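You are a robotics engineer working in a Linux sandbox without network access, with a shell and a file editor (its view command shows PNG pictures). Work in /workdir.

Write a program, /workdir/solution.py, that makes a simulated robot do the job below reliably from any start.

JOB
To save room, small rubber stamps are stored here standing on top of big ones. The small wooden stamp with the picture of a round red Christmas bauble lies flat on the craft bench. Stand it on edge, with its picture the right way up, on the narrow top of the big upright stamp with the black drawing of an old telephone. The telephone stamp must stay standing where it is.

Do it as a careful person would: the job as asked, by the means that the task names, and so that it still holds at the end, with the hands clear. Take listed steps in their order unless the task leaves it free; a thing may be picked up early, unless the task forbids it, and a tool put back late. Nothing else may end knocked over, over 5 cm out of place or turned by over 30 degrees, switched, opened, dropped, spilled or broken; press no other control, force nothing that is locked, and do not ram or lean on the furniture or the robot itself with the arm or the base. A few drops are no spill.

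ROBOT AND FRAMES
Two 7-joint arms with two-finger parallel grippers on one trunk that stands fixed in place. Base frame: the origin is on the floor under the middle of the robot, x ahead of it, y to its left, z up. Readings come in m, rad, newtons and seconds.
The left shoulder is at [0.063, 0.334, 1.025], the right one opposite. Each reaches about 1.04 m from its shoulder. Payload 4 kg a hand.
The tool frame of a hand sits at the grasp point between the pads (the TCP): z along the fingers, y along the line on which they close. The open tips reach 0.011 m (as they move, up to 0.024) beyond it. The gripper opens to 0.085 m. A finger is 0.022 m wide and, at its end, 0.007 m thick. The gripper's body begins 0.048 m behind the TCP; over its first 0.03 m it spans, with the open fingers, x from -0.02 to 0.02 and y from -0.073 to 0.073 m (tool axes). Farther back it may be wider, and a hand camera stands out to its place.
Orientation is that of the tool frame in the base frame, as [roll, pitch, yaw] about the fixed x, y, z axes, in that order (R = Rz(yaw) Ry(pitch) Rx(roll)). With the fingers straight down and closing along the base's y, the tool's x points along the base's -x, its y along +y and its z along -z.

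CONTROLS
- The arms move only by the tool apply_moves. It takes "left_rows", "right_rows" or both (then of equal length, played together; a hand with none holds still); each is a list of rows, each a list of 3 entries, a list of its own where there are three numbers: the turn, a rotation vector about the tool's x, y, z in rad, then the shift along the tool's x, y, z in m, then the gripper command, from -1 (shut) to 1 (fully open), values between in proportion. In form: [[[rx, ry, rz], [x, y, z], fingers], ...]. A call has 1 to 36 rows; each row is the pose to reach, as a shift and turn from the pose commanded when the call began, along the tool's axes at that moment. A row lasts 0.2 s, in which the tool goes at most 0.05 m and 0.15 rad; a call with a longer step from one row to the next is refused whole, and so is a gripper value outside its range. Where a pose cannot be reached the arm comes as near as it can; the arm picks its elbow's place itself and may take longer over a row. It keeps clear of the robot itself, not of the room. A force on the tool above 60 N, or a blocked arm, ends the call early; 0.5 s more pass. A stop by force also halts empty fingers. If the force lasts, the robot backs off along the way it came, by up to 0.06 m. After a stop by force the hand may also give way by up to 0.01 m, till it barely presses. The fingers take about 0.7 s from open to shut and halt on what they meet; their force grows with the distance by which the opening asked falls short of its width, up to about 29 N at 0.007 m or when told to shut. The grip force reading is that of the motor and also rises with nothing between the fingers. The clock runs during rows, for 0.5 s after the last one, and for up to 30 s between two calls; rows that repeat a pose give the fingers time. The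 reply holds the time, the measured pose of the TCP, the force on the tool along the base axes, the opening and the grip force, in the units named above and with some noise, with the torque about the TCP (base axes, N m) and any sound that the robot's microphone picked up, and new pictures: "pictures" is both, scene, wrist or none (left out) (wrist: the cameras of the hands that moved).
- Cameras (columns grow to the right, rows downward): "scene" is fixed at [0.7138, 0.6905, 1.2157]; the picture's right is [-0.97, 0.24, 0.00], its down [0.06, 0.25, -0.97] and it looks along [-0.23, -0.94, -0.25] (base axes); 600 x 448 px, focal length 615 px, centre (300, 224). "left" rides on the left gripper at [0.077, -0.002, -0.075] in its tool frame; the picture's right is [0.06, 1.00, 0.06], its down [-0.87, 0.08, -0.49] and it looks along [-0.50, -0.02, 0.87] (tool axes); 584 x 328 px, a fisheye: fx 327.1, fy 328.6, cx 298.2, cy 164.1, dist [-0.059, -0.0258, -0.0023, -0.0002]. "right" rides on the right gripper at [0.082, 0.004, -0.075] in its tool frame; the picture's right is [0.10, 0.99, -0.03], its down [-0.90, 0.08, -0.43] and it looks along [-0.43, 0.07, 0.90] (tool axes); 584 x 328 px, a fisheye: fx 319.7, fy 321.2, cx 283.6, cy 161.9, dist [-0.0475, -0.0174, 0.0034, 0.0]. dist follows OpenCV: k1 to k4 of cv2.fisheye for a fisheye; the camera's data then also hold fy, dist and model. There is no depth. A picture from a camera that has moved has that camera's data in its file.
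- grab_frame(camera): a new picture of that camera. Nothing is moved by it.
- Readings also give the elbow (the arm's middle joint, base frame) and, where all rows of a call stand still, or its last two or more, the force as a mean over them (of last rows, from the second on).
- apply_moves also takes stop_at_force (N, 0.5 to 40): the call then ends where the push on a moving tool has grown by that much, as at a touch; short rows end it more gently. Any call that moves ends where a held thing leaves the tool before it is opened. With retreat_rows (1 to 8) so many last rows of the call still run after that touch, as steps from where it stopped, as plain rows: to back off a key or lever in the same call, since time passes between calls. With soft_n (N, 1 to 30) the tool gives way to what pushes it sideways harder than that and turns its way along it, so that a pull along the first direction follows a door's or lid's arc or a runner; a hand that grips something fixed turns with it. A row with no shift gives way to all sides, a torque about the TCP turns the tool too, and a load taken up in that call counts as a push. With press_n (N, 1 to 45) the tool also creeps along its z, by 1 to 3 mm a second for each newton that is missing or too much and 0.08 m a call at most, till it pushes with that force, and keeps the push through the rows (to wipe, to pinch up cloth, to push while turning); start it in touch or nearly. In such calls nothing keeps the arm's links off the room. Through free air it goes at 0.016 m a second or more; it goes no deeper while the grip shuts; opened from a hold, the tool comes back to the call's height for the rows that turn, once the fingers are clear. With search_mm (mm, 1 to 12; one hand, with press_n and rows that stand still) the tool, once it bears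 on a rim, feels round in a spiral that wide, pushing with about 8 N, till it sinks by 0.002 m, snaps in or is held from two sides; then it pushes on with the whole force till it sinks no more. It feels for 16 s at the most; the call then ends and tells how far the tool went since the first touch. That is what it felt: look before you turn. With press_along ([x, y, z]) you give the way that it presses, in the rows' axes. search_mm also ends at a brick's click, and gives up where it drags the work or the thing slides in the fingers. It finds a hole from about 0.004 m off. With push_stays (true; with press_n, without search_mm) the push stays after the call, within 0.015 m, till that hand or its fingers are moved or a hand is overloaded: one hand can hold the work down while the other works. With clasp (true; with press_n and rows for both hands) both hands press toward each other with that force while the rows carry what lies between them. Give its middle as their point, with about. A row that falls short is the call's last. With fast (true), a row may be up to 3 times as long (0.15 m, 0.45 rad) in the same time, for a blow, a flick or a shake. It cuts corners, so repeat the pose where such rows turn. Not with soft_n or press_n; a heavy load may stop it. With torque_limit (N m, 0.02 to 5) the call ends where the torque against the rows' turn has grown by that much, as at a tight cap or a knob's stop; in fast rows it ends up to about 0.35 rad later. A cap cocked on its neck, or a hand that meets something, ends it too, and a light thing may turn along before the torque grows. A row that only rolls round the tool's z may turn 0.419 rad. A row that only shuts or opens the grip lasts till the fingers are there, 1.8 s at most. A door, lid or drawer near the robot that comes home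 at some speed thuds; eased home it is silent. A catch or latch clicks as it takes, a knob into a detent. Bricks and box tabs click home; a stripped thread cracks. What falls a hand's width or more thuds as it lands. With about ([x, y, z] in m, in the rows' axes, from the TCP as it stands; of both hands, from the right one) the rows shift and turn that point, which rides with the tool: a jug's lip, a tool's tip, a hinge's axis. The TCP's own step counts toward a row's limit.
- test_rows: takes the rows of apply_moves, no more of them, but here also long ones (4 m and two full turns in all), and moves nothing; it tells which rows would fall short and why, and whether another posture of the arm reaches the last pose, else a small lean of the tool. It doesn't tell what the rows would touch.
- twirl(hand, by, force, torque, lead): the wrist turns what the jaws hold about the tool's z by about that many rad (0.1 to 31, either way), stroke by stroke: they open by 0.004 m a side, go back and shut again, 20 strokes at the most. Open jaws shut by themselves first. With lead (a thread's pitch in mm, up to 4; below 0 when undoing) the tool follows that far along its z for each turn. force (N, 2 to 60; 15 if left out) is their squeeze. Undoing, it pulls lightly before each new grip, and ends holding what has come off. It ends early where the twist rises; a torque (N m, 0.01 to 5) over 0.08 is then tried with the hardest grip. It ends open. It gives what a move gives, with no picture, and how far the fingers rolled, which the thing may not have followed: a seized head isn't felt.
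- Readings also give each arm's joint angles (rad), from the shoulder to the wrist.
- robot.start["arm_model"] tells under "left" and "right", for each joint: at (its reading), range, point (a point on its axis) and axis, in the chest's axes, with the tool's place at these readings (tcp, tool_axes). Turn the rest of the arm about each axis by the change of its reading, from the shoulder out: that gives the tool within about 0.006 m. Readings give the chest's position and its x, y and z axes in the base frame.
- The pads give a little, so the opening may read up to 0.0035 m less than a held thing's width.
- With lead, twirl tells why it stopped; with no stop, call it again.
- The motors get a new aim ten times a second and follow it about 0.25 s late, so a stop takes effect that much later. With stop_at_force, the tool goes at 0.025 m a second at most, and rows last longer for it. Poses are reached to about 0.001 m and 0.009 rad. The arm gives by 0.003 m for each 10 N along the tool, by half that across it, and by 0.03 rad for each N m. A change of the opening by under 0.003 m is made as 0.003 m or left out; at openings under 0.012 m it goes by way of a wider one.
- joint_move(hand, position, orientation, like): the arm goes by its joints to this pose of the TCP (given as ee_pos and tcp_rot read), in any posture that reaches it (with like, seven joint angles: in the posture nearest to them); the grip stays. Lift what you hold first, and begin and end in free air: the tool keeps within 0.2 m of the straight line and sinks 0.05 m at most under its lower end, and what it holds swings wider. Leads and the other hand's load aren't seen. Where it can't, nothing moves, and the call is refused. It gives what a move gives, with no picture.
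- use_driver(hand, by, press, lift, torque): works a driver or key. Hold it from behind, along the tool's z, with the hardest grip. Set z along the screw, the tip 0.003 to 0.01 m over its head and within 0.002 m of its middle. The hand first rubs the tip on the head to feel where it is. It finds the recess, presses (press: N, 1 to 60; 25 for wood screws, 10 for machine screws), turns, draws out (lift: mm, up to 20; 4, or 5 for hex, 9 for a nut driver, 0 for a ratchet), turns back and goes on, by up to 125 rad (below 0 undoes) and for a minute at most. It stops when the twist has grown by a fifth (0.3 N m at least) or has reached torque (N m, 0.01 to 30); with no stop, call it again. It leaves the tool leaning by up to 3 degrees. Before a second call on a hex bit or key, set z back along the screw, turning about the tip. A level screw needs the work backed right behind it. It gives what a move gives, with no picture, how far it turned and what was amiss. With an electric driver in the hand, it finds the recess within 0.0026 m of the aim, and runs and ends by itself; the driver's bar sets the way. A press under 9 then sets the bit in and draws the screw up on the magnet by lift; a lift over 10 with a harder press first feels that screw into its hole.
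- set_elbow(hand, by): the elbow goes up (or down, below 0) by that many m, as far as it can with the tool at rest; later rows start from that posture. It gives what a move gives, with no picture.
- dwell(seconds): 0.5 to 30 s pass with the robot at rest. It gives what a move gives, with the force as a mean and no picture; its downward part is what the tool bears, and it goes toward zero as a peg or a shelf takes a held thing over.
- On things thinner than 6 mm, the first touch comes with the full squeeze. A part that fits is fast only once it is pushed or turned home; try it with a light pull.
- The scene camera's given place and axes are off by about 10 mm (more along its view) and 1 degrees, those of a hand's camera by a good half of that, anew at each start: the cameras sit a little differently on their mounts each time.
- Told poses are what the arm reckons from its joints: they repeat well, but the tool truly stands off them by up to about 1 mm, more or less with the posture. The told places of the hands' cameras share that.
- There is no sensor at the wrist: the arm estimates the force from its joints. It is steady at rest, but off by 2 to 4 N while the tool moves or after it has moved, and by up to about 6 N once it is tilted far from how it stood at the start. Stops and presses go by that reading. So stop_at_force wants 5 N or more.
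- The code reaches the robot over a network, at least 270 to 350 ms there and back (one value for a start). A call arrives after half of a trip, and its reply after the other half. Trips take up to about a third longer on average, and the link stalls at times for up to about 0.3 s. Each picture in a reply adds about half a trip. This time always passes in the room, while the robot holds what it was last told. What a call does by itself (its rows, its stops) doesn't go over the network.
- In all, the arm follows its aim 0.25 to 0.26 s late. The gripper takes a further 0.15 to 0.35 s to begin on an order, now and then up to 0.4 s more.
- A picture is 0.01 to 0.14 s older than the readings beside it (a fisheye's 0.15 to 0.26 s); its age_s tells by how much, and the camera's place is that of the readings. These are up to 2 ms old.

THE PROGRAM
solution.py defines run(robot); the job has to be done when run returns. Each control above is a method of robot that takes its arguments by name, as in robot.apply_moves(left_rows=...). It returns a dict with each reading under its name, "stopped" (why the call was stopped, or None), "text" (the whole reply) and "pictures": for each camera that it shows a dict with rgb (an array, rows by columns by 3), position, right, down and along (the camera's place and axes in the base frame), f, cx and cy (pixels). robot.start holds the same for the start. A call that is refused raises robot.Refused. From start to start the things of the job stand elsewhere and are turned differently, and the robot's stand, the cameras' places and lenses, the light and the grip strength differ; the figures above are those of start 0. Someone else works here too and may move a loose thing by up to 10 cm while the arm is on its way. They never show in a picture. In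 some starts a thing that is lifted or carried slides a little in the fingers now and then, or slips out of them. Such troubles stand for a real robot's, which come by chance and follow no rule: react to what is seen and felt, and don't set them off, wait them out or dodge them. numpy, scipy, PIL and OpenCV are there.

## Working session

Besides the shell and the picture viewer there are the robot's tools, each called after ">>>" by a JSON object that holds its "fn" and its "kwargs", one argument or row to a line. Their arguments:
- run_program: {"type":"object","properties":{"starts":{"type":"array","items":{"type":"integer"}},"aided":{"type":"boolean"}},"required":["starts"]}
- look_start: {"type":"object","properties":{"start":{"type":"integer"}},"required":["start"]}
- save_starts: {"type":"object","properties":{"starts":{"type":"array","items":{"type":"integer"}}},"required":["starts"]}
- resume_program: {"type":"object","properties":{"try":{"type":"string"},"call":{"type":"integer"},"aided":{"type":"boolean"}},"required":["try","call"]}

Start 0 reads:
t: 0.0
left_ee_pos: [0.3542, 0.1263, 1.1962]
left_tcp_rot: [3.142, 0.002, -3.142]
left_force: [0.0, 0.0, 0.0]
left_wrist_torque: [0.0, 0.0, 0.0]
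left_gripper_width: 0.0851
left_grip_force: 0.0
left_joint angles: [0.595, 0.119, -0.009, 1.251, 0.002, 1.772, 2.538]
left_elbow: [0.104, 0.307, 1.4429]
right_ee_pos: [0.4152, -0.1974, 1.1138]
right_tcp_rot: [-3.142, 0.0, 3.141]
right_force: [0.0, 0.0, 0.0]
right_wrist_torque: [0.0, 0.0, 0.0]
right_gripper_width: 0.0851
right_grip_force: 0.0
right_joint angles: [-0.412, 0.29, -1.037, 1.447, 0.248, 1.545, 2.529]
right_elbow: [0.1621, -0.3841, 1.43]
chest position: [-0.0, 0.0001, 1.0248]
chest axes: [[1.0, 0.0001, 0.0], [-0.0001, 1.0, 0.0], [0.0, 0.0, 1.0]]
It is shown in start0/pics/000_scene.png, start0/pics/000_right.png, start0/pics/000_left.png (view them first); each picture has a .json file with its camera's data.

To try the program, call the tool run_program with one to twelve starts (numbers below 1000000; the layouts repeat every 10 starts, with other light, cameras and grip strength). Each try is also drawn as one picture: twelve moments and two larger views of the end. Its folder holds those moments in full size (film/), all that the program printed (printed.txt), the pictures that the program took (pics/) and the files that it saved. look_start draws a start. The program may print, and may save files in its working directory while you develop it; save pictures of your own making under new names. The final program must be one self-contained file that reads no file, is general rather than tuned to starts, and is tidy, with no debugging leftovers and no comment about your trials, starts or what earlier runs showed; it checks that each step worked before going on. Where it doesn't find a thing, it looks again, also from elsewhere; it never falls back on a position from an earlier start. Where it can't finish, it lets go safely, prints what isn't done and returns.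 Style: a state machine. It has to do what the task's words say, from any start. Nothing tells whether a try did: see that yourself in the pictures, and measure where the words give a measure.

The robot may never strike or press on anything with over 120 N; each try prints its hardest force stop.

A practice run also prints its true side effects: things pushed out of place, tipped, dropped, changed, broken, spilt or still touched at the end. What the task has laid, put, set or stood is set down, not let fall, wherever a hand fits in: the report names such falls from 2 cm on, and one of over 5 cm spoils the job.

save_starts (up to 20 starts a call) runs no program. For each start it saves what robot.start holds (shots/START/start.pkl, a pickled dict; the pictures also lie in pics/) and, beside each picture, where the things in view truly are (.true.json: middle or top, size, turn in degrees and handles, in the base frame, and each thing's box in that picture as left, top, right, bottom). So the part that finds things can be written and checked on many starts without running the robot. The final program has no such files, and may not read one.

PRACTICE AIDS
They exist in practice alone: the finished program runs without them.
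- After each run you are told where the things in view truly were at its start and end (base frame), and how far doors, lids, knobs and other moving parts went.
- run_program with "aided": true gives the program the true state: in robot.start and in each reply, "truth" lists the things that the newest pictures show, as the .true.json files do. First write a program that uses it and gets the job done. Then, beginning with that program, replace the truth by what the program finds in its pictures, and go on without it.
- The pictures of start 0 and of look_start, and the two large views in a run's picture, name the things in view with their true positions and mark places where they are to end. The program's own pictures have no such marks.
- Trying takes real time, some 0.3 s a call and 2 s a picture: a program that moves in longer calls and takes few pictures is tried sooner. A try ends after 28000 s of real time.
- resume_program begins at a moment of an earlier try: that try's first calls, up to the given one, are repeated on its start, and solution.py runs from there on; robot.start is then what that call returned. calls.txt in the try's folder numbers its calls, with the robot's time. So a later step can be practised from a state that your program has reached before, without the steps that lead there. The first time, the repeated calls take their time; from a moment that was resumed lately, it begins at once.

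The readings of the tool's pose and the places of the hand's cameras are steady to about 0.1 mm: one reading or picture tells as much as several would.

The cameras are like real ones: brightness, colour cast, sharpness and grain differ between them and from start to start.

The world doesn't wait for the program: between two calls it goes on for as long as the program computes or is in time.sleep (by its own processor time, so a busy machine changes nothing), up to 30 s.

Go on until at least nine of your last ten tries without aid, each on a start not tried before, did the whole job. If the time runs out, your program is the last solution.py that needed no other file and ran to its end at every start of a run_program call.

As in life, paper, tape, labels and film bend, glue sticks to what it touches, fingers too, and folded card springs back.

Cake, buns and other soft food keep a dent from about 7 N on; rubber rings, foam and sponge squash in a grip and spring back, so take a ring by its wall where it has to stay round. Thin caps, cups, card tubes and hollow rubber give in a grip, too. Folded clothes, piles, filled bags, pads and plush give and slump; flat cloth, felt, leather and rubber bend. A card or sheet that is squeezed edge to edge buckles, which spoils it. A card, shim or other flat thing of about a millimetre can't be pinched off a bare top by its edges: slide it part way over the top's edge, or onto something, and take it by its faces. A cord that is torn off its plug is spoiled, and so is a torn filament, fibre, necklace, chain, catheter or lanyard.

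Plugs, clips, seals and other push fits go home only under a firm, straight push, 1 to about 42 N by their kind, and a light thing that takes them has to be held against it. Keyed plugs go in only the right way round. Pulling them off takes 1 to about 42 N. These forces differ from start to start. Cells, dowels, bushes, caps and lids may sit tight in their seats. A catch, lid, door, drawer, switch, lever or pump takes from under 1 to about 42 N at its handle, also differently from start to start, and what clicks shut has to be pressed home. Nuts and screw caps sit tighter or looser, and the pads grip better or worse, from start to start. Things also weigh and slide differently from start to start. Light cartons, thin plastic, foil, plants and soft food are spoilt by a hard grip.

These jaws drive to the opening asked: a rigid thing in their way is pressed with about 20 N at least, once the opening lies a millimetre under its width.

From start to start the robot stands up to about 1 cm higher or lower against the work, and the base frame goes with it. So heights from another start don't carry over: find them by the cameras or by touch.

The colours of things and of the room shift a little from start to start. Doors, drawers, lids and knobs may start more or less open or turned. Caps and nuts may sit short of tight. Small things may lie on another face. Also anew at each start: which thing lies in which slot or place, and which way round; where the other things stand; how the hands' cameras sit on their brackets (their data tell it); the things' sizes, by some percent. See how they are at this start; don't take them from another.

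```bash
cd /workdir; ls -laR . | head -50; cat start0/pics/*.json; nproc; python3 -c "import cv2,scipy,numpy;print(cv2.__version__,scipy.__version__,numpy.__version__)"; pip list 2>/dev/null
```

```text
.:
total 16
drwxr-xr-x  4 agent agent 4096 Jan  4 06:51 .
drwxr-xr-x 22 root  root  4096 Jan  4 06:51 ..
drwxr-xr-x  2 agent agent 4096 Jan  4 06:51 pics
drwxr-xr-x  3 agent agent 4096 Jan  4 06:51 start0

./pics:
total 8
drwxr-xr-x 2 agent agent 4096 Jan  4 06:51 .
drwxr-xr-x 4 agent agent 4096 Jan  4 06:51 ..

./start0:
total 12
drwxr-xr-x 3 agent agent 4096 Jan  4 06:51 .
drwxr-xr-x 4 agent agent 4096 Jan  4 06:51 ..
drwxr-xr-x 2 agent agent 4096 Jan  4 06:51 pics

./start0/pics:
total 908
drwxr-xr-x 2 agent agent   4096 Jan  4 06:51 .
drwxr-xr-x 3 agent agent   4096 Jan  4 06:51 ..
-rw-r--r-- 1 agent agent    278 Jan  1  1970 000_left.json
-rw-r--r-- 1 agent agent 285149 Jan  1  1970 000_left.png
-rw-r--r-- 1 agent agent    272 Jan  1  1970 000_right.json
-rw-r--r-- 1 agent agent 271587 Jan  1  1970 000_right.png
-rw-r--r-- 1 agent agent    198 Jan  1  1970 000_scene.json
-rw-r--r-- 1 agent agent 346141 Jan  1  1970 000_scene.png
{"position": [0.2762, 0.1237, 1.2724], "right": [-0.0659, 0.9962, -0.0569], "down": [0.8656, 0.0855, 0.4934], "along": [0.4965, -0.0167, -0.8679], "f": 327.1, "cx": 298.2, "cy": 164.1, "fy": 328.6, "dist": [-0.059, -0.0258, -0.0023, -0.0002], "model": "fisheye", "age_s": 0.232}{"position": [0.3333, -0.194, 1.1888], "right": [-0.1004, 0.9946, 0.0286], "down": [0.8995, 0.0784, 0.4299], "along": [0.4254, 0.0689, -0.9024], "f": 319.7, "cx": 283.6, "cy": 161.9, "fy": 321.2, "dist": [-0.0475, -0.0174, 0.0034, 0.0], "model": "fisheye", "age_s": 0.209}{"position": [0.7138, 0.6905, 1.2157], "right": [-0.9705, 0.2411, 0.0], "down": [0.0613, 0.2466, -0.9672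], "along": [-0.2332, -0.9386, -0.2541], "f": 615.4, "cx": 300.0, "cy": 224.0, "age_s": 0.028}2
4.12.0 1.16.1 2.3.5
```

View /workdir/start0/pics/000_scene.png

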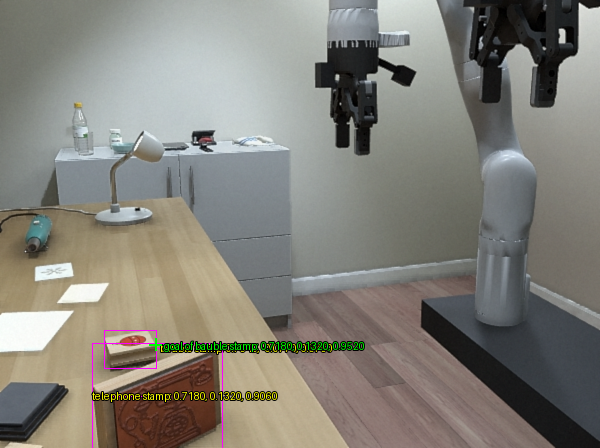

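View /workdir/start0/pics/000_right.png

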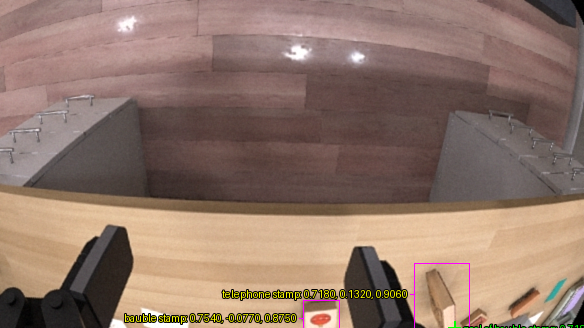

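View /workdir/start0/pics/000_left.png

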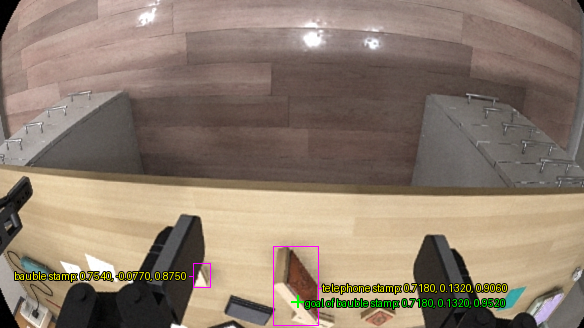

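>>> {"fn": "save_starts", "kwargs": {
  "starts": [0,1,2,3,4,5,6,7,8,9,10,11,12,13,14,15,16,17,18,19]
}}

```text
shots/0: start.pkl, pics/000_scene.true.json, pics/000_right.true.json, pics/000_left.true.json
shots/1: start.pkl, pics/000_scene.true.json, pics/000_right.true.json, pics/000_left.true.json
shots/2: start.pkl, pics/000_scene.true.json, pics/000_right.true.json, pics/000_left.true.json
shots/3: start.pkl, pics/000_scene.true.json, pics/000_right.true.json, pics/000_left.true.json
shots/4: start.pkl, pics/000_scene.true.json, pics/000_right.true.json, pics/000_left.true.json
shots/5: start.pkl, pics/000_scene.true.json, pics/000_right.true.json, pics/000_left.true.json
shots/6: start.pkl, pics/000_scene.true.json, pics/000_right.true.json, pics/000_left.true.json
shots/7: start.pkl, pics/000_scene.true.json, pics/000_right.true.json, pics/000_left.true.json
shots/8: start.pkl, pics/000_scene.true.json, pics/000_right.true.json, pics/000_left.true.json
shots/9: start.pkl, pics/000_scene.true.json, pics/000_right.true.json, pics/000_left.true.json
shots/10: start.pkl, pics/000_scene.true.json, pics/000_right.true.json, pics/000_left.true.json
shots/11: start.pkl, pics/000_scene.true.json, pics/000_right.true.json, pics/000_left.true.json
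shots/12: start.pkl, pics/000_scene.true.json, pics/000_right.true.json, pics/000_left.true.json
shots/13: start.pkl, pics/000_scene.true.json, pics/000_right.true.json, pics/000_left.true.json
shots/14: start.pkl, pics/000_scene.true.json, pics/000_right.true.json, pics/000_left.true.json
shots/15: start.pkl, pics/000_scene.true.json, pics/000_right.true.json, pics/000_left.true.json
shots/16: start.pkl, pics/000_scene.true.json, pics/000_right.true.json, pics/000_left.true.json
shots/17: start.pkl, pics/000_scene.true.json, pics/000_right.true.json, pics/000_left.true.json
shots/18: start.pkl, pics/000_scene.true.json, pics/000_right.true.json, pics/000_left.true.json
shots/19: start.pkl, pics/000_scene.true.json, pics/000_right.true.json, pics/000_left.true.json
```

```bash
cd /workdir; ls -R shots/0; cat shots/0/pics/*.true.json; python3 -c "
import pickle
d=pickle.load(open('shots/0/start.pkl','rb'))
for k,v in d.items():
    if k=='pictures':
        for c,p in v.items(): print(c,{a:(b if a!='rgb' else b.shape) for a,b in p.items()})
    else: print(k,v)
"
```

```text
shots/0:
pics
start.pkl

shots/0/pics:
000_left.json
000_left.png
000_left.true.json
000_right.json
000_right.png
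000_right.true.json
000_scene.json
000_scene.png
000_scene.true.json
{"time_s": 0.0, "things": [{"name": "bauble stamp", "centre": [0.754, -0.077, 0.875], "size": [0.052, 0.024, 0.056], "yaw": -80.0, "tilt": 90, "foot_top_z": [0.863, 0.887], "box": [193, 263, 210, 287]}, {"name": "telephone stamp", "centre": [0.718, 0.132, 0.906], "size": [0.127, 0.024, 0.086], "yaw": 31.0, "tilt": 0, "foot_top_z": [0.863, 0.949], "box": [273, 246, 318, 325]}]}{"time_s": 0.0, "things": [{"name": "bauble stamp", "centre": [0.754, -0.077, 0.875], "size": [0.052, 0.024, 0.056], "yaw": -80.0, "tilt": 90, "foot_top_z": [0.863, 0.887], "box": [303, 300, 339, 331]}, {"name": "telephone stamp", "centre": [0.718, 0.132, 0.906], "size": [0.127, 0.024, 0.086], "yaw": 31.0, "tilt": 0, "foot_top_z": [0.863, 0.949], "box": [414, 263, 469, 344]}]}{"time_s": 0.0, "things": [{"name": "bauble stamp", "centre": [0.754, -0.077, 0.875], "size": [0.052, 0.024, 0.056], "yaw": -80.0, "tilt": 90, "foot_top_z": [0.863, 0.887], "box": [104, 330, 156, 368]}, {"name": "telephone stamp", "centre": [0.718, 0.132, 0.906], "size": [0.127, 0.024, 0.086], "yaw": 31.0, "tilt": 0, "foot_top_z": [0.863, 0.949], "box": [92, 343, 222, 448]}]}stopped None
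text t: 0.0
left_ee_pos: [0.3542, 0.1263, 1.1962]
left_tcp_rot: [3.142, 0.002, -3.142]
left_force: [0.0, 0.0, 0.0]
left_wrist_torque: [0.0, 0.0, 0.0]
left_gripper_width: 0.0851
left_grip_force: 0.0
left_joint angles: [0.595, 0.119, -0.009, 1.251, 0.002, 1.772, 2.538]
left_elbow: [0.104, 0.307, 1.4429]
right_ee_pos: [0.4152, -0.1974, 1.1138]
right_tcp_rot: [-3.142, 0.0, 3.141]
right_force: [0.0, 0.0, 0.0]
right_wrist_torque: [0.0, 0.0, 0.0]
right_gripper_width: 0.0851
right_grip_force: 0.0
right_joint angles: [-0.412, 0.29, -1.037, 1.447, 0.248, 1.545, 2.529]
right_elbow: [0.1621, -0.3841, 1.43]
chest position: [-0.0, 0.0001, 1.0248]
chest axes: [[1.0, 0.0001, 0.0], [-0.0001, 1.0, 0.0], [0.0, 0.0, 1.0]]
t 0.0
left_ee_pos [0.3542, 0.1263, 1.1962]
left_tcp_rot [3.142, 0.002, -3.142]
left_force [0.0, 0.0, 0.0]
left_wrist_torque [0.0, 0.0, 0.0]
left_gripper_width 0.0851
left_grip_force 0.0
left_joint angles [0.595, 0.119, -0.009, 1.251, 0.002, 1.772, 2.538]
left_elbow [0.104, 0.307, 1.4429]
right_ee_pos [0.4152, -0.1974, 1.1138]
right_tcp_rot [-3.142, 0.0, 3.141]
right_force [0.0, 0.0, 0.0]
right_wrist_torque [0.0, 0.0, 0.0]
right_gripper_width 0.0851
right_grip_force 0.0
right_joint angles [-0.412, 0.29, -1.037, 1.447, 0.248, 1.545, 2.529]
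right_elbow [0.1621, -0.3841, 1.43]
chest position [-0.0, 0.0001, 1.0248]
chest axes [[1.0, 0.0001, 0.0], [-0.0001, 1.0, 0.0], [0.0, 0.0, 1.0]]
scene {'position': array([0.7138, 0.6905, 1.2157]), 'right': array([-0.9705,  0.2411,  0.    ]), 'down': array([ 0.0613,  0.2466, -0.9672]), 'along': array([-0.2332, -0.9386, -0.2541]), 'f': 615.4, 'cx': 300.0, 'cy': 224.0, 'age_s': 0.028, 'rgb': (448, 600, 3)}
right {'position': array([ 0.3333, -0.194 ,  1.1888]), 'right': array([-0.1004,  0.9946,  0.0286]), 'down': array([0.8995, 0.0784, 0.4299]), 'along': array([ 0.4254,  0.0689, -0.9024]), 'f': 319.7, 'cx': 283.6, 'cy': 161.9, 'fy': 321.2, 'dist': array([-0.0475, -0.0174,  0.0034,  0.    ]), 'model': 'fisheye', 'age_s': 0.209, 'rgb': (328, 584, 3)}
left {'position': array([0.2762, 0.1237, 1.2724]), 'right': array([-0.0659,  0.9962, -0.0569]), 'down': array([0.8656, 0.0855, 0.4934]), 'along': array([ 0.4965, -0.0167, -0.8679]), 'f': 327.1, 'cx': 298.2, 'cy': 164.1, 'fy': 328.6, 'dist': array([-0.059 , -0.0258, -0.0023, -0.0002]), 'model': 'fisheye', 'age_s': 0.232, 'rgb': (328, 584, 3)}
arm_model {'left': {'at': [0.59428, 0.11816, -0.00908, 1.2507, 0.00105, 1.77116, 2.53788], 'range': [[-3.05433, 3.05433], [-2.19911, 2.19911], [-3.05433, 3.05433], [0.03491, 2.53073], [-3.05433, 3.05433], [-2.04204, 2.04204], [-3.05433, 3.05433]], 'point': [[0.06, 0.33, -0.1284], [0.063, 0.3345, 0.0], [0.0871, 0.3258, 0.2089], [0.1041, 0.3067, 0.4178], [0.2686, 0.1856, 0.4596], [0.354, 0.1266, 0.4809], [0.3541, 0.1263, 0.3134]], 'axis': [[0.0, 0.0, -1.0], [0.5599, 0.8285, 0.0], [0.0977, -0.066, 0.993], [0.5674, 0.8235, -0.0011], [0.8069, -0.5557, 0.2005], [0.5672, 0.8236, 0.0], [0.0012, -0.0009, -1.0]], 'slides': [False, False, False, False, False, False, False], 'tcp': [0.3543, 0.1262, 0.1714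], 'tool_axes': [[-1.0, -0.0006, -0.0012], [-0.0006, 1.0, -0.0009], [0.0012, -0.0009, -1.0]]}, 'right': {'at': [-0.41155, 0.28885, -1.0362, 1.44705, 0.24749, 1.54462, 2.52933], 'range': [[-3.05433, 3.05433], [-2.19911, 2.19911], [-3.05433, 3.05433], [0.03491, 2.53073], [-3.05433, 3.05433], [-2.04204, 2.04204], [-3.05433, 3.05433]], 'point': [[0.06, -0.33, -0.1284], [0.0579, -0.3349, 0.0], [0.1102, -0.3647, 0.2017], [0.1616, -0.3836, 0.4049], [0.3286, -0.2588, 0.4011], [0.4152, -0.1978, 0.3984], [0.4151, -0.1976, 0.2309]], 'axis': [[0.0, 0.0, 1.0], [0.4001, 0.9165, 0.0], [-0.2611, 0.114, -0.9586], [-0.5521, 0.7969, 0.2451], [-0.818, -0.5746, 0.0257], [-0.5748, 0.8183, 0.0002], [-0.0003, -0.0004, 1.0]], 'slides': [False, False, False, False, False, False, False], 'tcp': [0.4151, -0.1975, 0.0889], 'tool_axes': [[-1.0, 0.0, -0.0003], [0.0, 1.0, 0.0004], [0.0003, 0.0004, -1.0]]}}
```

```bash
cd /workdir; python3 -c "
import pickle,json,numpy as np,cv2
from PIL import Image
ims=[];L=[];R=[]
for s in range(20):
    d=pickle.load(open(f'shots/{s}/start.pkl','rb'))
    T={}
    for c in ['scene','left','right']:
        for t in json.load(open(f'shots/{s}/pics/000_{c}.true.json'))['things']: T[t['name']]=t
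    print(s,d['left_ee_pos'],d['right_ee_pos'],d['pictures']['scene']['position'],d['pictures']['scene']['along'],d['chest position'])
    for t in T.values(): print('    ',{k:v for k,v in t.items() if k!='box'})
    ims.append(d['pictures']['scene']['rgb']);L.append(d['pictures']['left']['rgb']);R.append(d['pictures']['right']['rgb'])
Image.fromarray(np.vstack([np.hstack(ims[i*3:i*3+3]) for i in range(2)])).save('m1.png')
Image.fromarray(np.vstack([np.hstack(ims[i*3:i*3+3]) for i in range(2,4)])).save('m2.png')
Image.fromarray(np.vstack([np.hstack(L[i*3:i*3+3]) for i in range(4)])).save('m3.png')
"
```

```text
0 [0.3542, 0.1263, 1.1962] [0.4152, -0.1974, 1.1138] [0.7138 0.6905 1.2157] [-0.2332 -0.9386 -0.2541] [-0.0, 0.0001, 1.0248]
     {'name': 'bauble stamp', 'centre': [0.754, -0.077, 0.875], 'size': [0.052, 0.024, 0.056], 'yaw': -80.0, 'tilt': 90, 'foot_top_z': [0.863, 0.887]}
     {'name': 'telephone stamp', 'centre': [0.718, 0.132, 0.906], 'size': [0.127, 0.024, 0.086], 'yaw': 31.0, 'tilt': 0, 'foot_top_z': [0.863, 0.949]}
1 [0.4419, 0.1255, 1.1263] [0.4075, -0.213, 1.1544] [ 0.8275 -0.6622  1.2794] [-0.3928  0.8243 -0.4078] [0.0002, 0.0002, 1.0248]
     {'name': 'bauble stamp', 'centre': [0.705, -0.175, 0.862], 'size': [0.052, 0.024, 0.056], 'yaw': -78.0, 'tilt': 90, 'foot_top_z': [0.85, 0.874]}
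     {'name': 'telephone stamp', 'centre': [0.687, 0.124, 0.893], 'size': [0.127, 0.024, 0.086], 'yaw': -26.0, 'tilt': 0, 'foot_top_z': [0.85, 0.936]}
2 [0.4196, 0.1885, 1.1351] [0.2978, -0.5849, 1.1172] [1.1307 0.4502 1.2955] [-0.6945 -0.6175 -0.3693] [-0.0, 0.0, 1.0248]
     {'name': 'bauble stamp', 'centre': [0.797, -0.199, 0.873], 'size': [0.052, 0.024, 0.056], 'yaw': -94.0, 'tilt': 90, 'foot_top_z': [0.861, 0.885]}
     {'name': 'telephone stamp', 'centre': [0.745, 0.109, 0.904], 'size': [0.127, 0.024, 0.086], 'yaw': -180.0, 'tilt': 0, 'foot_top_z': [0.861, 0.947]}
3 [0.3506, 0.1364, 1.1714] [0.4292, -0.1656, 1.103] [ 1.1612 -0.4231  1.2423] [-0.7536  0.551  -0.3586] [0.0, -0.0002, 1.0248]
     {'name': 'bauble stamp', 'centre': [0.809, -0.065, 0.866], 'size': [0.052, 0.024, 0.056], 'yaw': -96.0, 'tilt': 90, 'foot_top_z': [0.854, 0.878]}
     {'name': 'telephone stamp', 'centre': [0.711, 0.159, 0.897], 'size': [0.127, 0.024, 0.086], 'yaw': -45.0, 'tilt': 0, 'foot_top_z': [0.854, 0.94]}
4 [0.4162, 0.1956, 1.1394] [0.3328, -0.5487, 1.1306] [ 0.9873 -0.8949  1.4065] [-0.5439  0.7389 -0.3978] [-0.0002, 0.0002, 1.0249]
     {'name': 'bauble stamp', 'centre': [0.823, -0.082, 0.873], 'size': [0.052, 0.024, 0.056], 'yaw': -103.0, 'tilt': 90, 'foot_top_z': [0.861, 0.885]}
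     {'name': 'telephone stamp', 'centre': [0.726, 0.212, 0.904], 'size': [0.127, 0.024, 0.086], 'yaw': 167.0, 'tilt': 0, 'foot_top_z': [0.861, 0.947]}
5 [0.4202, 0.1867, 1.1092] [0.4273, -0.1696, 1.0917] [0.942  0.6605 1.2881] [-0.4317 -0.8237 -0.3676] [0.0, -0.0001, 1.0247]
     {'name': 'bauble stamp', 'centre': [0.825, -0.123, 0.868], 'size': [0.052, 0.024, 0.056], 'yaw': -77.0, 'tilt': 90, 'foot_top_z': [0.856, 0.88]}
     {'name': 'telephone stamp', 'centre': [0.775, 0.151, 0.899], 'size': [0.127, 0.024, 0.086], 'yaw': -8.0, 'tilt': 0, 'foot_top_z': [0.856, 0.942]}
6 [0.4408, 0.1306, 1.1367] [0.3182, -0.2003, 1.1959] [ 0.94   -0.6447  1.3005] [-0.5639  0.7097 -0.4222] [0.0, 0.0002, 1.0249]
     {'name': 'bauble stamp', 'centre': [0.726, -0.206, 0.878], 'size': [0.052, 0.024, 0.056], 'yaw': -110.0, 'tilt': 90, 'foot_top_z': [0.866, 0.89]}
     {'name': 'telephone stamp', 'centre': [0.639, 0.079, 0.909], 'size': [0.127, 0.024, 0.086], 'yaw': -50.0, 'tilt': 0, 'foot_top_z': [0.866, 0.952]}
7 [0.3472, 0.1439, 1.1696] [0.4386, -0.1361, 1.0999] [ 1.185  -0.3519  1.2961] [-0.7476  0.515  -0.4194] [-0.0001, 0.0002, 1.0249]
     {'name': 'bauble stamp', 'centre': [0.814, -0.038, 0.882], 'size': [0.052, 0.024, 0.056], 'yaw': -77.0, 'tilt': 90, 'foot_top_z': [0.87, 0.894]}
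     {'name': 'telephone stamp', 'centre': [0.785, 0.161, 0.912], 'size': [0.127, 0.024, 0.086], 'yaw': 79.0, 'tilt': 0, 'foot_top_z': [0.87, 0.955]}
8 [0.3552, 0.1234, 1.149] [0.4651, -0.2807, 1.0968] [0.8496 0.6059 1.2791] [-0.3859 -0.8499 -0.3588] [-0.0001, 0.0002, 1.0247]
     {'name': 'bauble stamp', 'centre': [0.802, -0.168, 0.863], 'size': [0.052, 0.024, 0.056], 'yaw': -110.0, 'tilt': 90, 'foot_top_z': [0.851, 0.875]}
     {'name': 'telephone stamp', 'centre': [0.714, 0.051, 0.894], 'size': [0.127, 0.024, 0.086], 'yaw': 81.0, 'tilt': 0, 'foot_top_z': [0.851, 0.937]}
9 [0.3642, 0.0967, 1.1621] [0.3845, -0.2521, 1.145] [1.1925 0.3136 1.3001] [-0.7637 -0.512  -0.3932] [0.0, 0.0001, 1.0249]
     {'name': 'bauble stamp', 'centre': [0.787, -0.221, 0.863], 'size': [0.052, 0.024, 0.056], 'yaw': -103.0, 'tilt': 90, 'foot_top_z': [0.851, 0.875]}
     {'name': 'telephone stamp', 'centre': [0.798, 0.022, 0.894], 'size': [0.127, 0.024, 0.086], 'yaw': 34.0, 'tilt': 0, 'foot_top_z': [0.851, 0.937]}
10 [0.3514, 0.1354, 1.1722] [0.3564, -0.1208, 1.1472] [0.6171 0.7065 1.3033] [-0.099  -0.9225 -0.373 ] [-0.0001, 0.0001, 1.0248]
     {'name': 'bauble stamp', 'centre': [0.754, -0.077, 0.875], 'size': [0.052, 0.024, 0.056], 'yaw': -80.0, 'tilt': 90, 'foot_top_z': [0.863, 0.887]}
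     {'name': 'telephone stamp', 'centre': [0.718, 0.132, 0.906], 'size': [0.127, 0.024, 0.086], 'yaw': 31.0, 'tilt': 0, 'foot_top_z': [0.863, 0.949]}
11 [0.4176, 0.1927, 1.1004] [0.4054, -0.2165, 1.1729] [ 1.03   -0.5284  1.2935] [-0.6411  0.6311 -0.4367] [0.0002, 0.0, 1.0248]
     {'name': 'bauble stamp', 'centre': [0.705, -0.175, 0.862], 'size': [0.052, 0.024, 0.056], 'yaw': -78.0, 'tilt': 90, 'foot_top_z': [0.85, 0.874]}
     {'name': 'telephone stamp', 'centre': [0.687, 0.124, 0.893], 'size': [0.127, 0.024, 0.086], 'yaw': -26.0, 'tilt': 0, 'foot_top_z': [0.85, 0.936]}
12 [0.365, 0.0904, 1.1522] [0.3983, -0.2296, 1.1798] [0.1021 0.5135 1.1624] [ 0.6343 -0.7584 -0.1498] [0.0001, -0.0, 1.0247]
     {'name': 'bauble stamp', 'centre': [0.797, -0.199, 0.873], 'size': [0.052, 0.024, 0.056], 'yaw': -94.0, 'tilt': 90, 'foot_top_z': [0.861, 0.885]}
     {'name': 'telephone stamp', 'centre': [0.745, 0.108, 0.904], 'size': [0.127, 0.024, 0.086], 'yaw': -180.0, 'tilt': 0, 'foot_top_z': [0.861, 0.947]}
13 [0.3387, 0.1627, 1.1928] [0.3482, -0.1426, 1.1668] [0.131  0.6079 1.2874] [ 0.5338 -0.7835 -0.3181] [-0.0, 0.0, 1.0249]
     {'name': 'bauble stamp', 'centre': [0.809, -0.065, 0.866], 'size': [0.052, 0.024, 0.056], 'yaw': -96.0, 'tilt': 90, 'foot_top_z': [0.854, 0.878]}
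     {'name': 'telephone stamp', 'centre': [0.711, 0.159, 0.897], 'size': [0.127, 0.024, 0.086], 'yaw': -45.0, 'tilt': 0, 'foot_top_z': [0.854, 0.94]}
14 [0.3975, 0.2319, 1.137] [0.3343, -0.5477, 1.1835] [ 1.0266 -0.9139  1.3484] [-0.5759  0.745  -0.3365] [0.0, -0.0, 1.0248]
     {'name': 'bauble stamp', 'centre': [0.823, -0.082, 0.873], 'size': [0.052, 0.024, 0.056], 'yaw': -103.0, 'tilt': 90, 'foot_top_z': [0.861, 0.885]}
     {'name': 'telephone stamp', 'centre': [0.726, 0.212, 0.904], 'size': [0.127, 0.024, 0.086], 'yaw': 167.0, 'tilt': 0, 'foot_top_z': [0.861, 0.947]}
15 [0.3523, 0.1326, 1.1802] [0.3383, -0.1634, 1.1743] [ 0.8712 -0.6654  1.329 ] [-0.3885  0.808  -0.4429] [0.0, -0.0001, 1.0248]
     {'name': 'bauble stamp', 'centre': [0.825, -0.123, 0.868], 'size': [0.052, 0.024, 0.056], 'yaw': -77.0, 'tilt': 90, 'foot_top_z': [0.856, 0.88]}
     {'name': 'telephone stamp', 'centre': [0.775, 0.151, 0.899], 'size': [0.127, 0.024, 0.086], 'yaw': -8.0, 'tilt': 0, 'foot_top_z': [0.856, 0.942]}
16 [0.3518, 0.1351, 1.1657] [0.3258, -0.1883, 1.1854] [ 1.0499 -0.5632  1.2892] [-0.6737  0.6157 -0.4086] [0.0, -0.0001, 1.0248]
     {'name': 'bauble stamp', 'centre': [0.726, -0.206, 0.878], 'size': [0.052, 0.024, 0.056], 'yaw': -110.0, 'tilt': 90, 'foot_top_z': [0.866, 0.89]}
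     {'name': 'telephone stamp', 'centre': [0.639, 0.079, 0.909], 'size': [0.127, 0.024, 0.086], 'yaw': -50.0, 'tilt': 0, 'foot_top_z': [0.866, 0.952]}
17 [0.3474, 0.144, 1.167] [0.4467, -0.1084, 1.0789] [0.175  0.6536 1.2437] [ 0.5674 -0.7919 -0.2256] [-0.0, 0.0002, 1.0248]
     {'name': 'bauble stamp', 'centre': [0.814, -0.038, 0.882], 'size': [0.052, 0.024, 0.056], 'yaw': -77.0, 'tilt': 90, 'foot_top_z': [0.87, 0.894]}
     {'name': 'telephone stamp', 'centre': [0.785, 0.161, 0.912], 'size': [0.127, 0.024, 0.086], 'yaw': 79.0, 'tilt': 0, 'foot_top_z': [0.87, 0.955]}
18 [0.4435, 0.1168, 1.1348] [0.394, -0.2383, 1.128] [ 0.8167 -0.7596  1.1699] [-0.325   0.9156 -0.2368] [-0.0, -0.0001, 1.0248]
     {'name': 'bauble stamp', 'centre': [0.802, -0.168, 0.863], 'size': [0.052, 0.024, 0.056], 'yaw': -110.0, 'tilt': 90, 'foot_top_z': [0.851, 0.875]}
     {'name': 'telephone stamp', 'centre': [0.714, 0.05, 0.894], 'size': [0.127, 0.024, 0.086], 'yaw': 81.0, 'tilt': 0, 'foot_top_z': [0.851, 0.937]}
19 [0.4369, 0.1436, 1.1108] [0.3872, -0.249, 1.1313] [1.106  0.459  1.2743] [-0.6541 -0.6672 -0.3564] [0.0001, -0.0, 1.0249]
     {'name': 'bauble stamp', 'centre': [0.787, -0.221, 0.863], 'size': [0.052, 0.024, 0.056], 'yaw': -103.0, 'tilt': 90, 'foot_top_z': [0.851, 0.875]}
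     {'name': 'telephone stamp', 'centre': [0.798, 0.022, 0.894], 'size': [0.127, 0.024, 0.086], 'yaw': 34.0, 'tilt': 0, 'foot_top_z': [0.851, 0.937]}
```

View /workdir/m1.png

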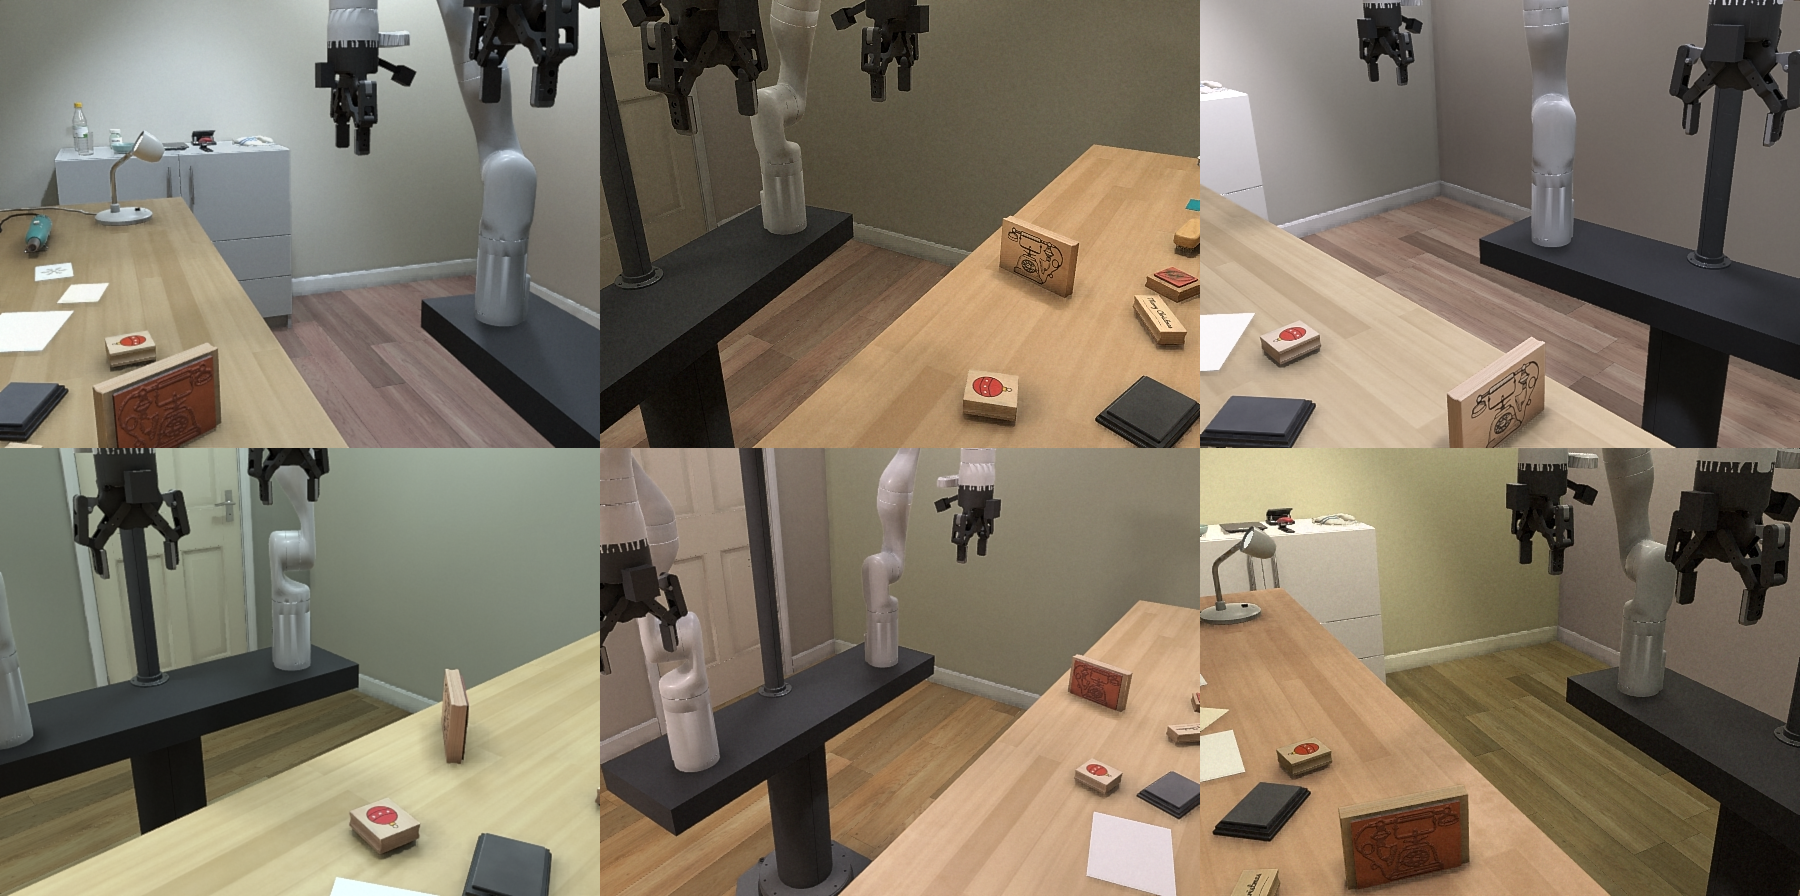

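View /workdir/m2.png

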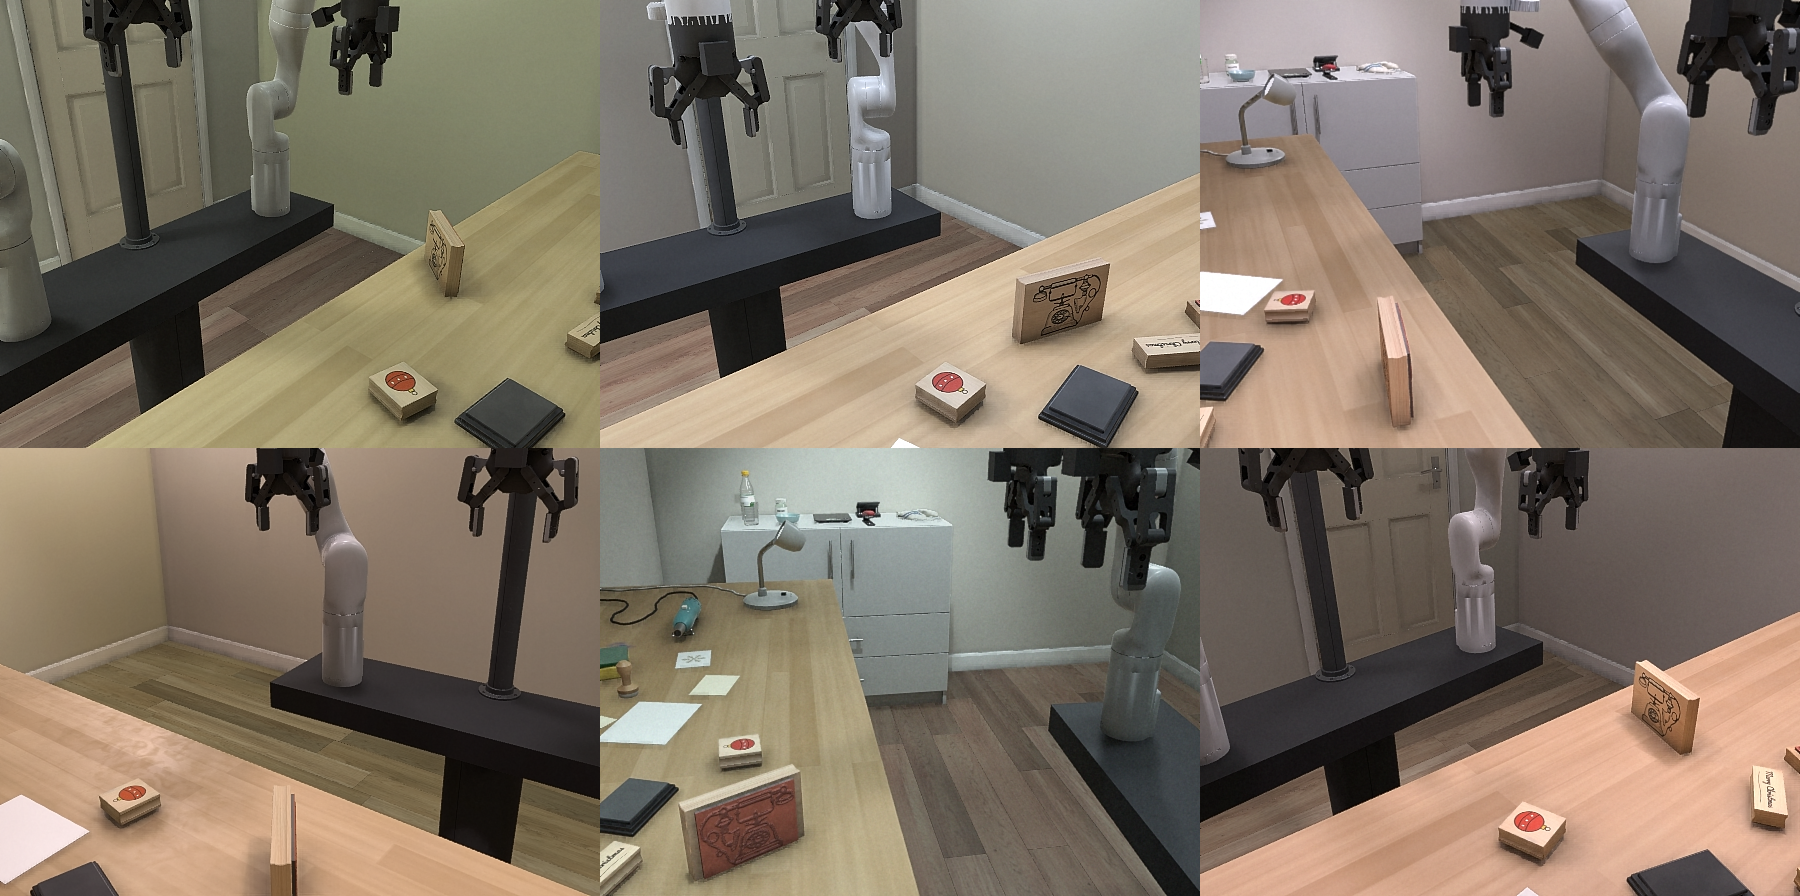

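View /workdir/m3.png

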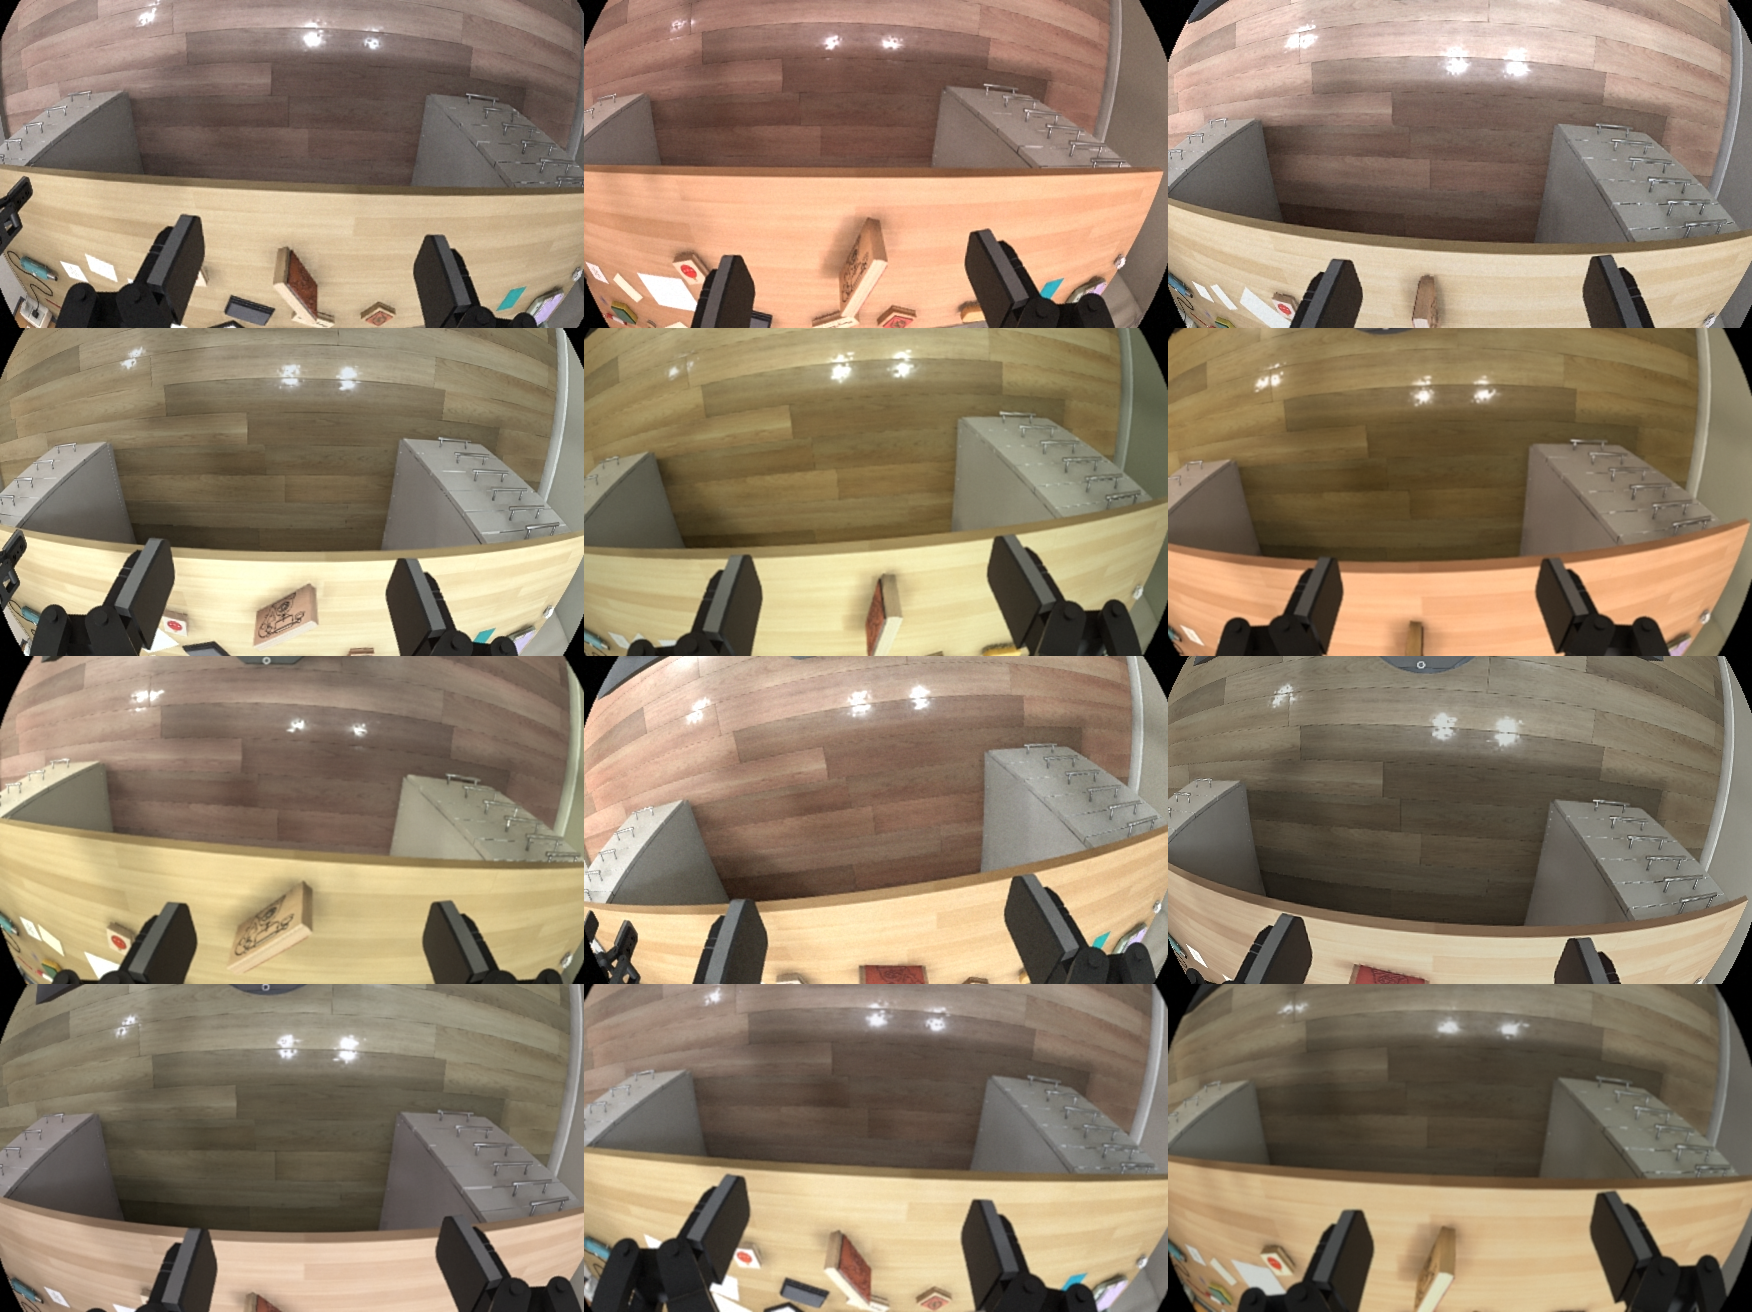

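```bash
cd /workdir; cat > solution.py <<'EOF'
import numpy as np, pickle
from scipy.spatial.transform import Rotation as Rot
def pose(r,h): return np.array(r[h+'_ee_pos']), Rot.from_euler('xyz',r[h+'_tcp_rot']).as_matrix()
def tool(head,tilt):
    h=np.radians(head);t=np.radians(tilt)
    d=np.array([np.cos(h),np.sin(h),0]);z=d*np.sin(t)+np.array([0,0,-np.cos(t)])
    x=d*np.cos(t)+np.array([0,0,np.sin(t)])
    return np.column_stack([x,np.cross(z,x),z])
def run(robot):
    S={'r':robot.start}; log=[]
    T={t['name']:t for t in robot.start['truth']}
    print(robot.start['truth'])
    def move(h,p,R,g=1,pic='wrist'):
        p0,R0=pose(S['r'],h)
        rv=Rot.from_matrix(R0.T@R).as_rotvec(); d=R0.T@(np.array(p)-p0)
        n=int(max(np.linalg.norm(rv)/.12,np.linalg.norm(d)/.035))+1
        rows=[[list(rv*k/n),list(d*k/n),g] for k in range(1,n+1)]
        rows+=[rows[-1]]*2
        r=robot.apply_moves(**{h+'_rows':rows},**({'pictures':pic} if pic else {})); S['r']=r
        p1,R1=pose(r,h)
        print(h,np.round(p1-p,4),np.round(Rot.from_matrix(R1.T@R).as_rotvec(),3),r[h+'_joint angles'],r[h+'_force'],r['stopped'],r['t'])
        log.append(r)
        return r
    b=np.array(T['bauble stamp']['centre']);t=np.array(T['telephone stamp']['centre'])
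    move('right',[.5,-.3,1.15],tool(-90,0),pic=None)
    r=move('right',[.62,-.15,1.12],tool(0,35))
    print(r['text'])
    def look(h,c,head,tilt,dist):
        R=tool(head,tilt); cam=np.array([.08,0,-.075]); al=np.array([-.47,0,.88])
        return move(h,c-R@(cam+al*dist),R)
    look('right',b,15,35,.22)
    look('right',b,15,35,.16)
    look('right',b,15,65,.18)
    look('right',b,60,60,.18)
    look('right',b,-40,60,.18)
    look('right',b,15,40,.3)
    look('right',t+[0,0,.04],30,50,.22)
    look('right',t+[0,0,.04],70,70,.2)
    look('right',t+[0,0,.04],-10,70,.2)
    move('right',[.5,-.3,1.15],tool(0,35),pic=None)
    move('left',[.5,.3,1.15],tool(90,0),pic=None)
    move('left',[.62,.15,1.12],tool(0,35))
    look('left',t+[0,0,.04],-20,35,.2)
    look('left',t+[0,0,.04],-60,70,.2)
    r=robot.test_rows(left_rows=[[[0,0,0],[0,0,.5],1]]); print(r)
    pickle.dump((robot.start,log),open('log.pkl','wb'))
EOF
```

```text
(no output)
```

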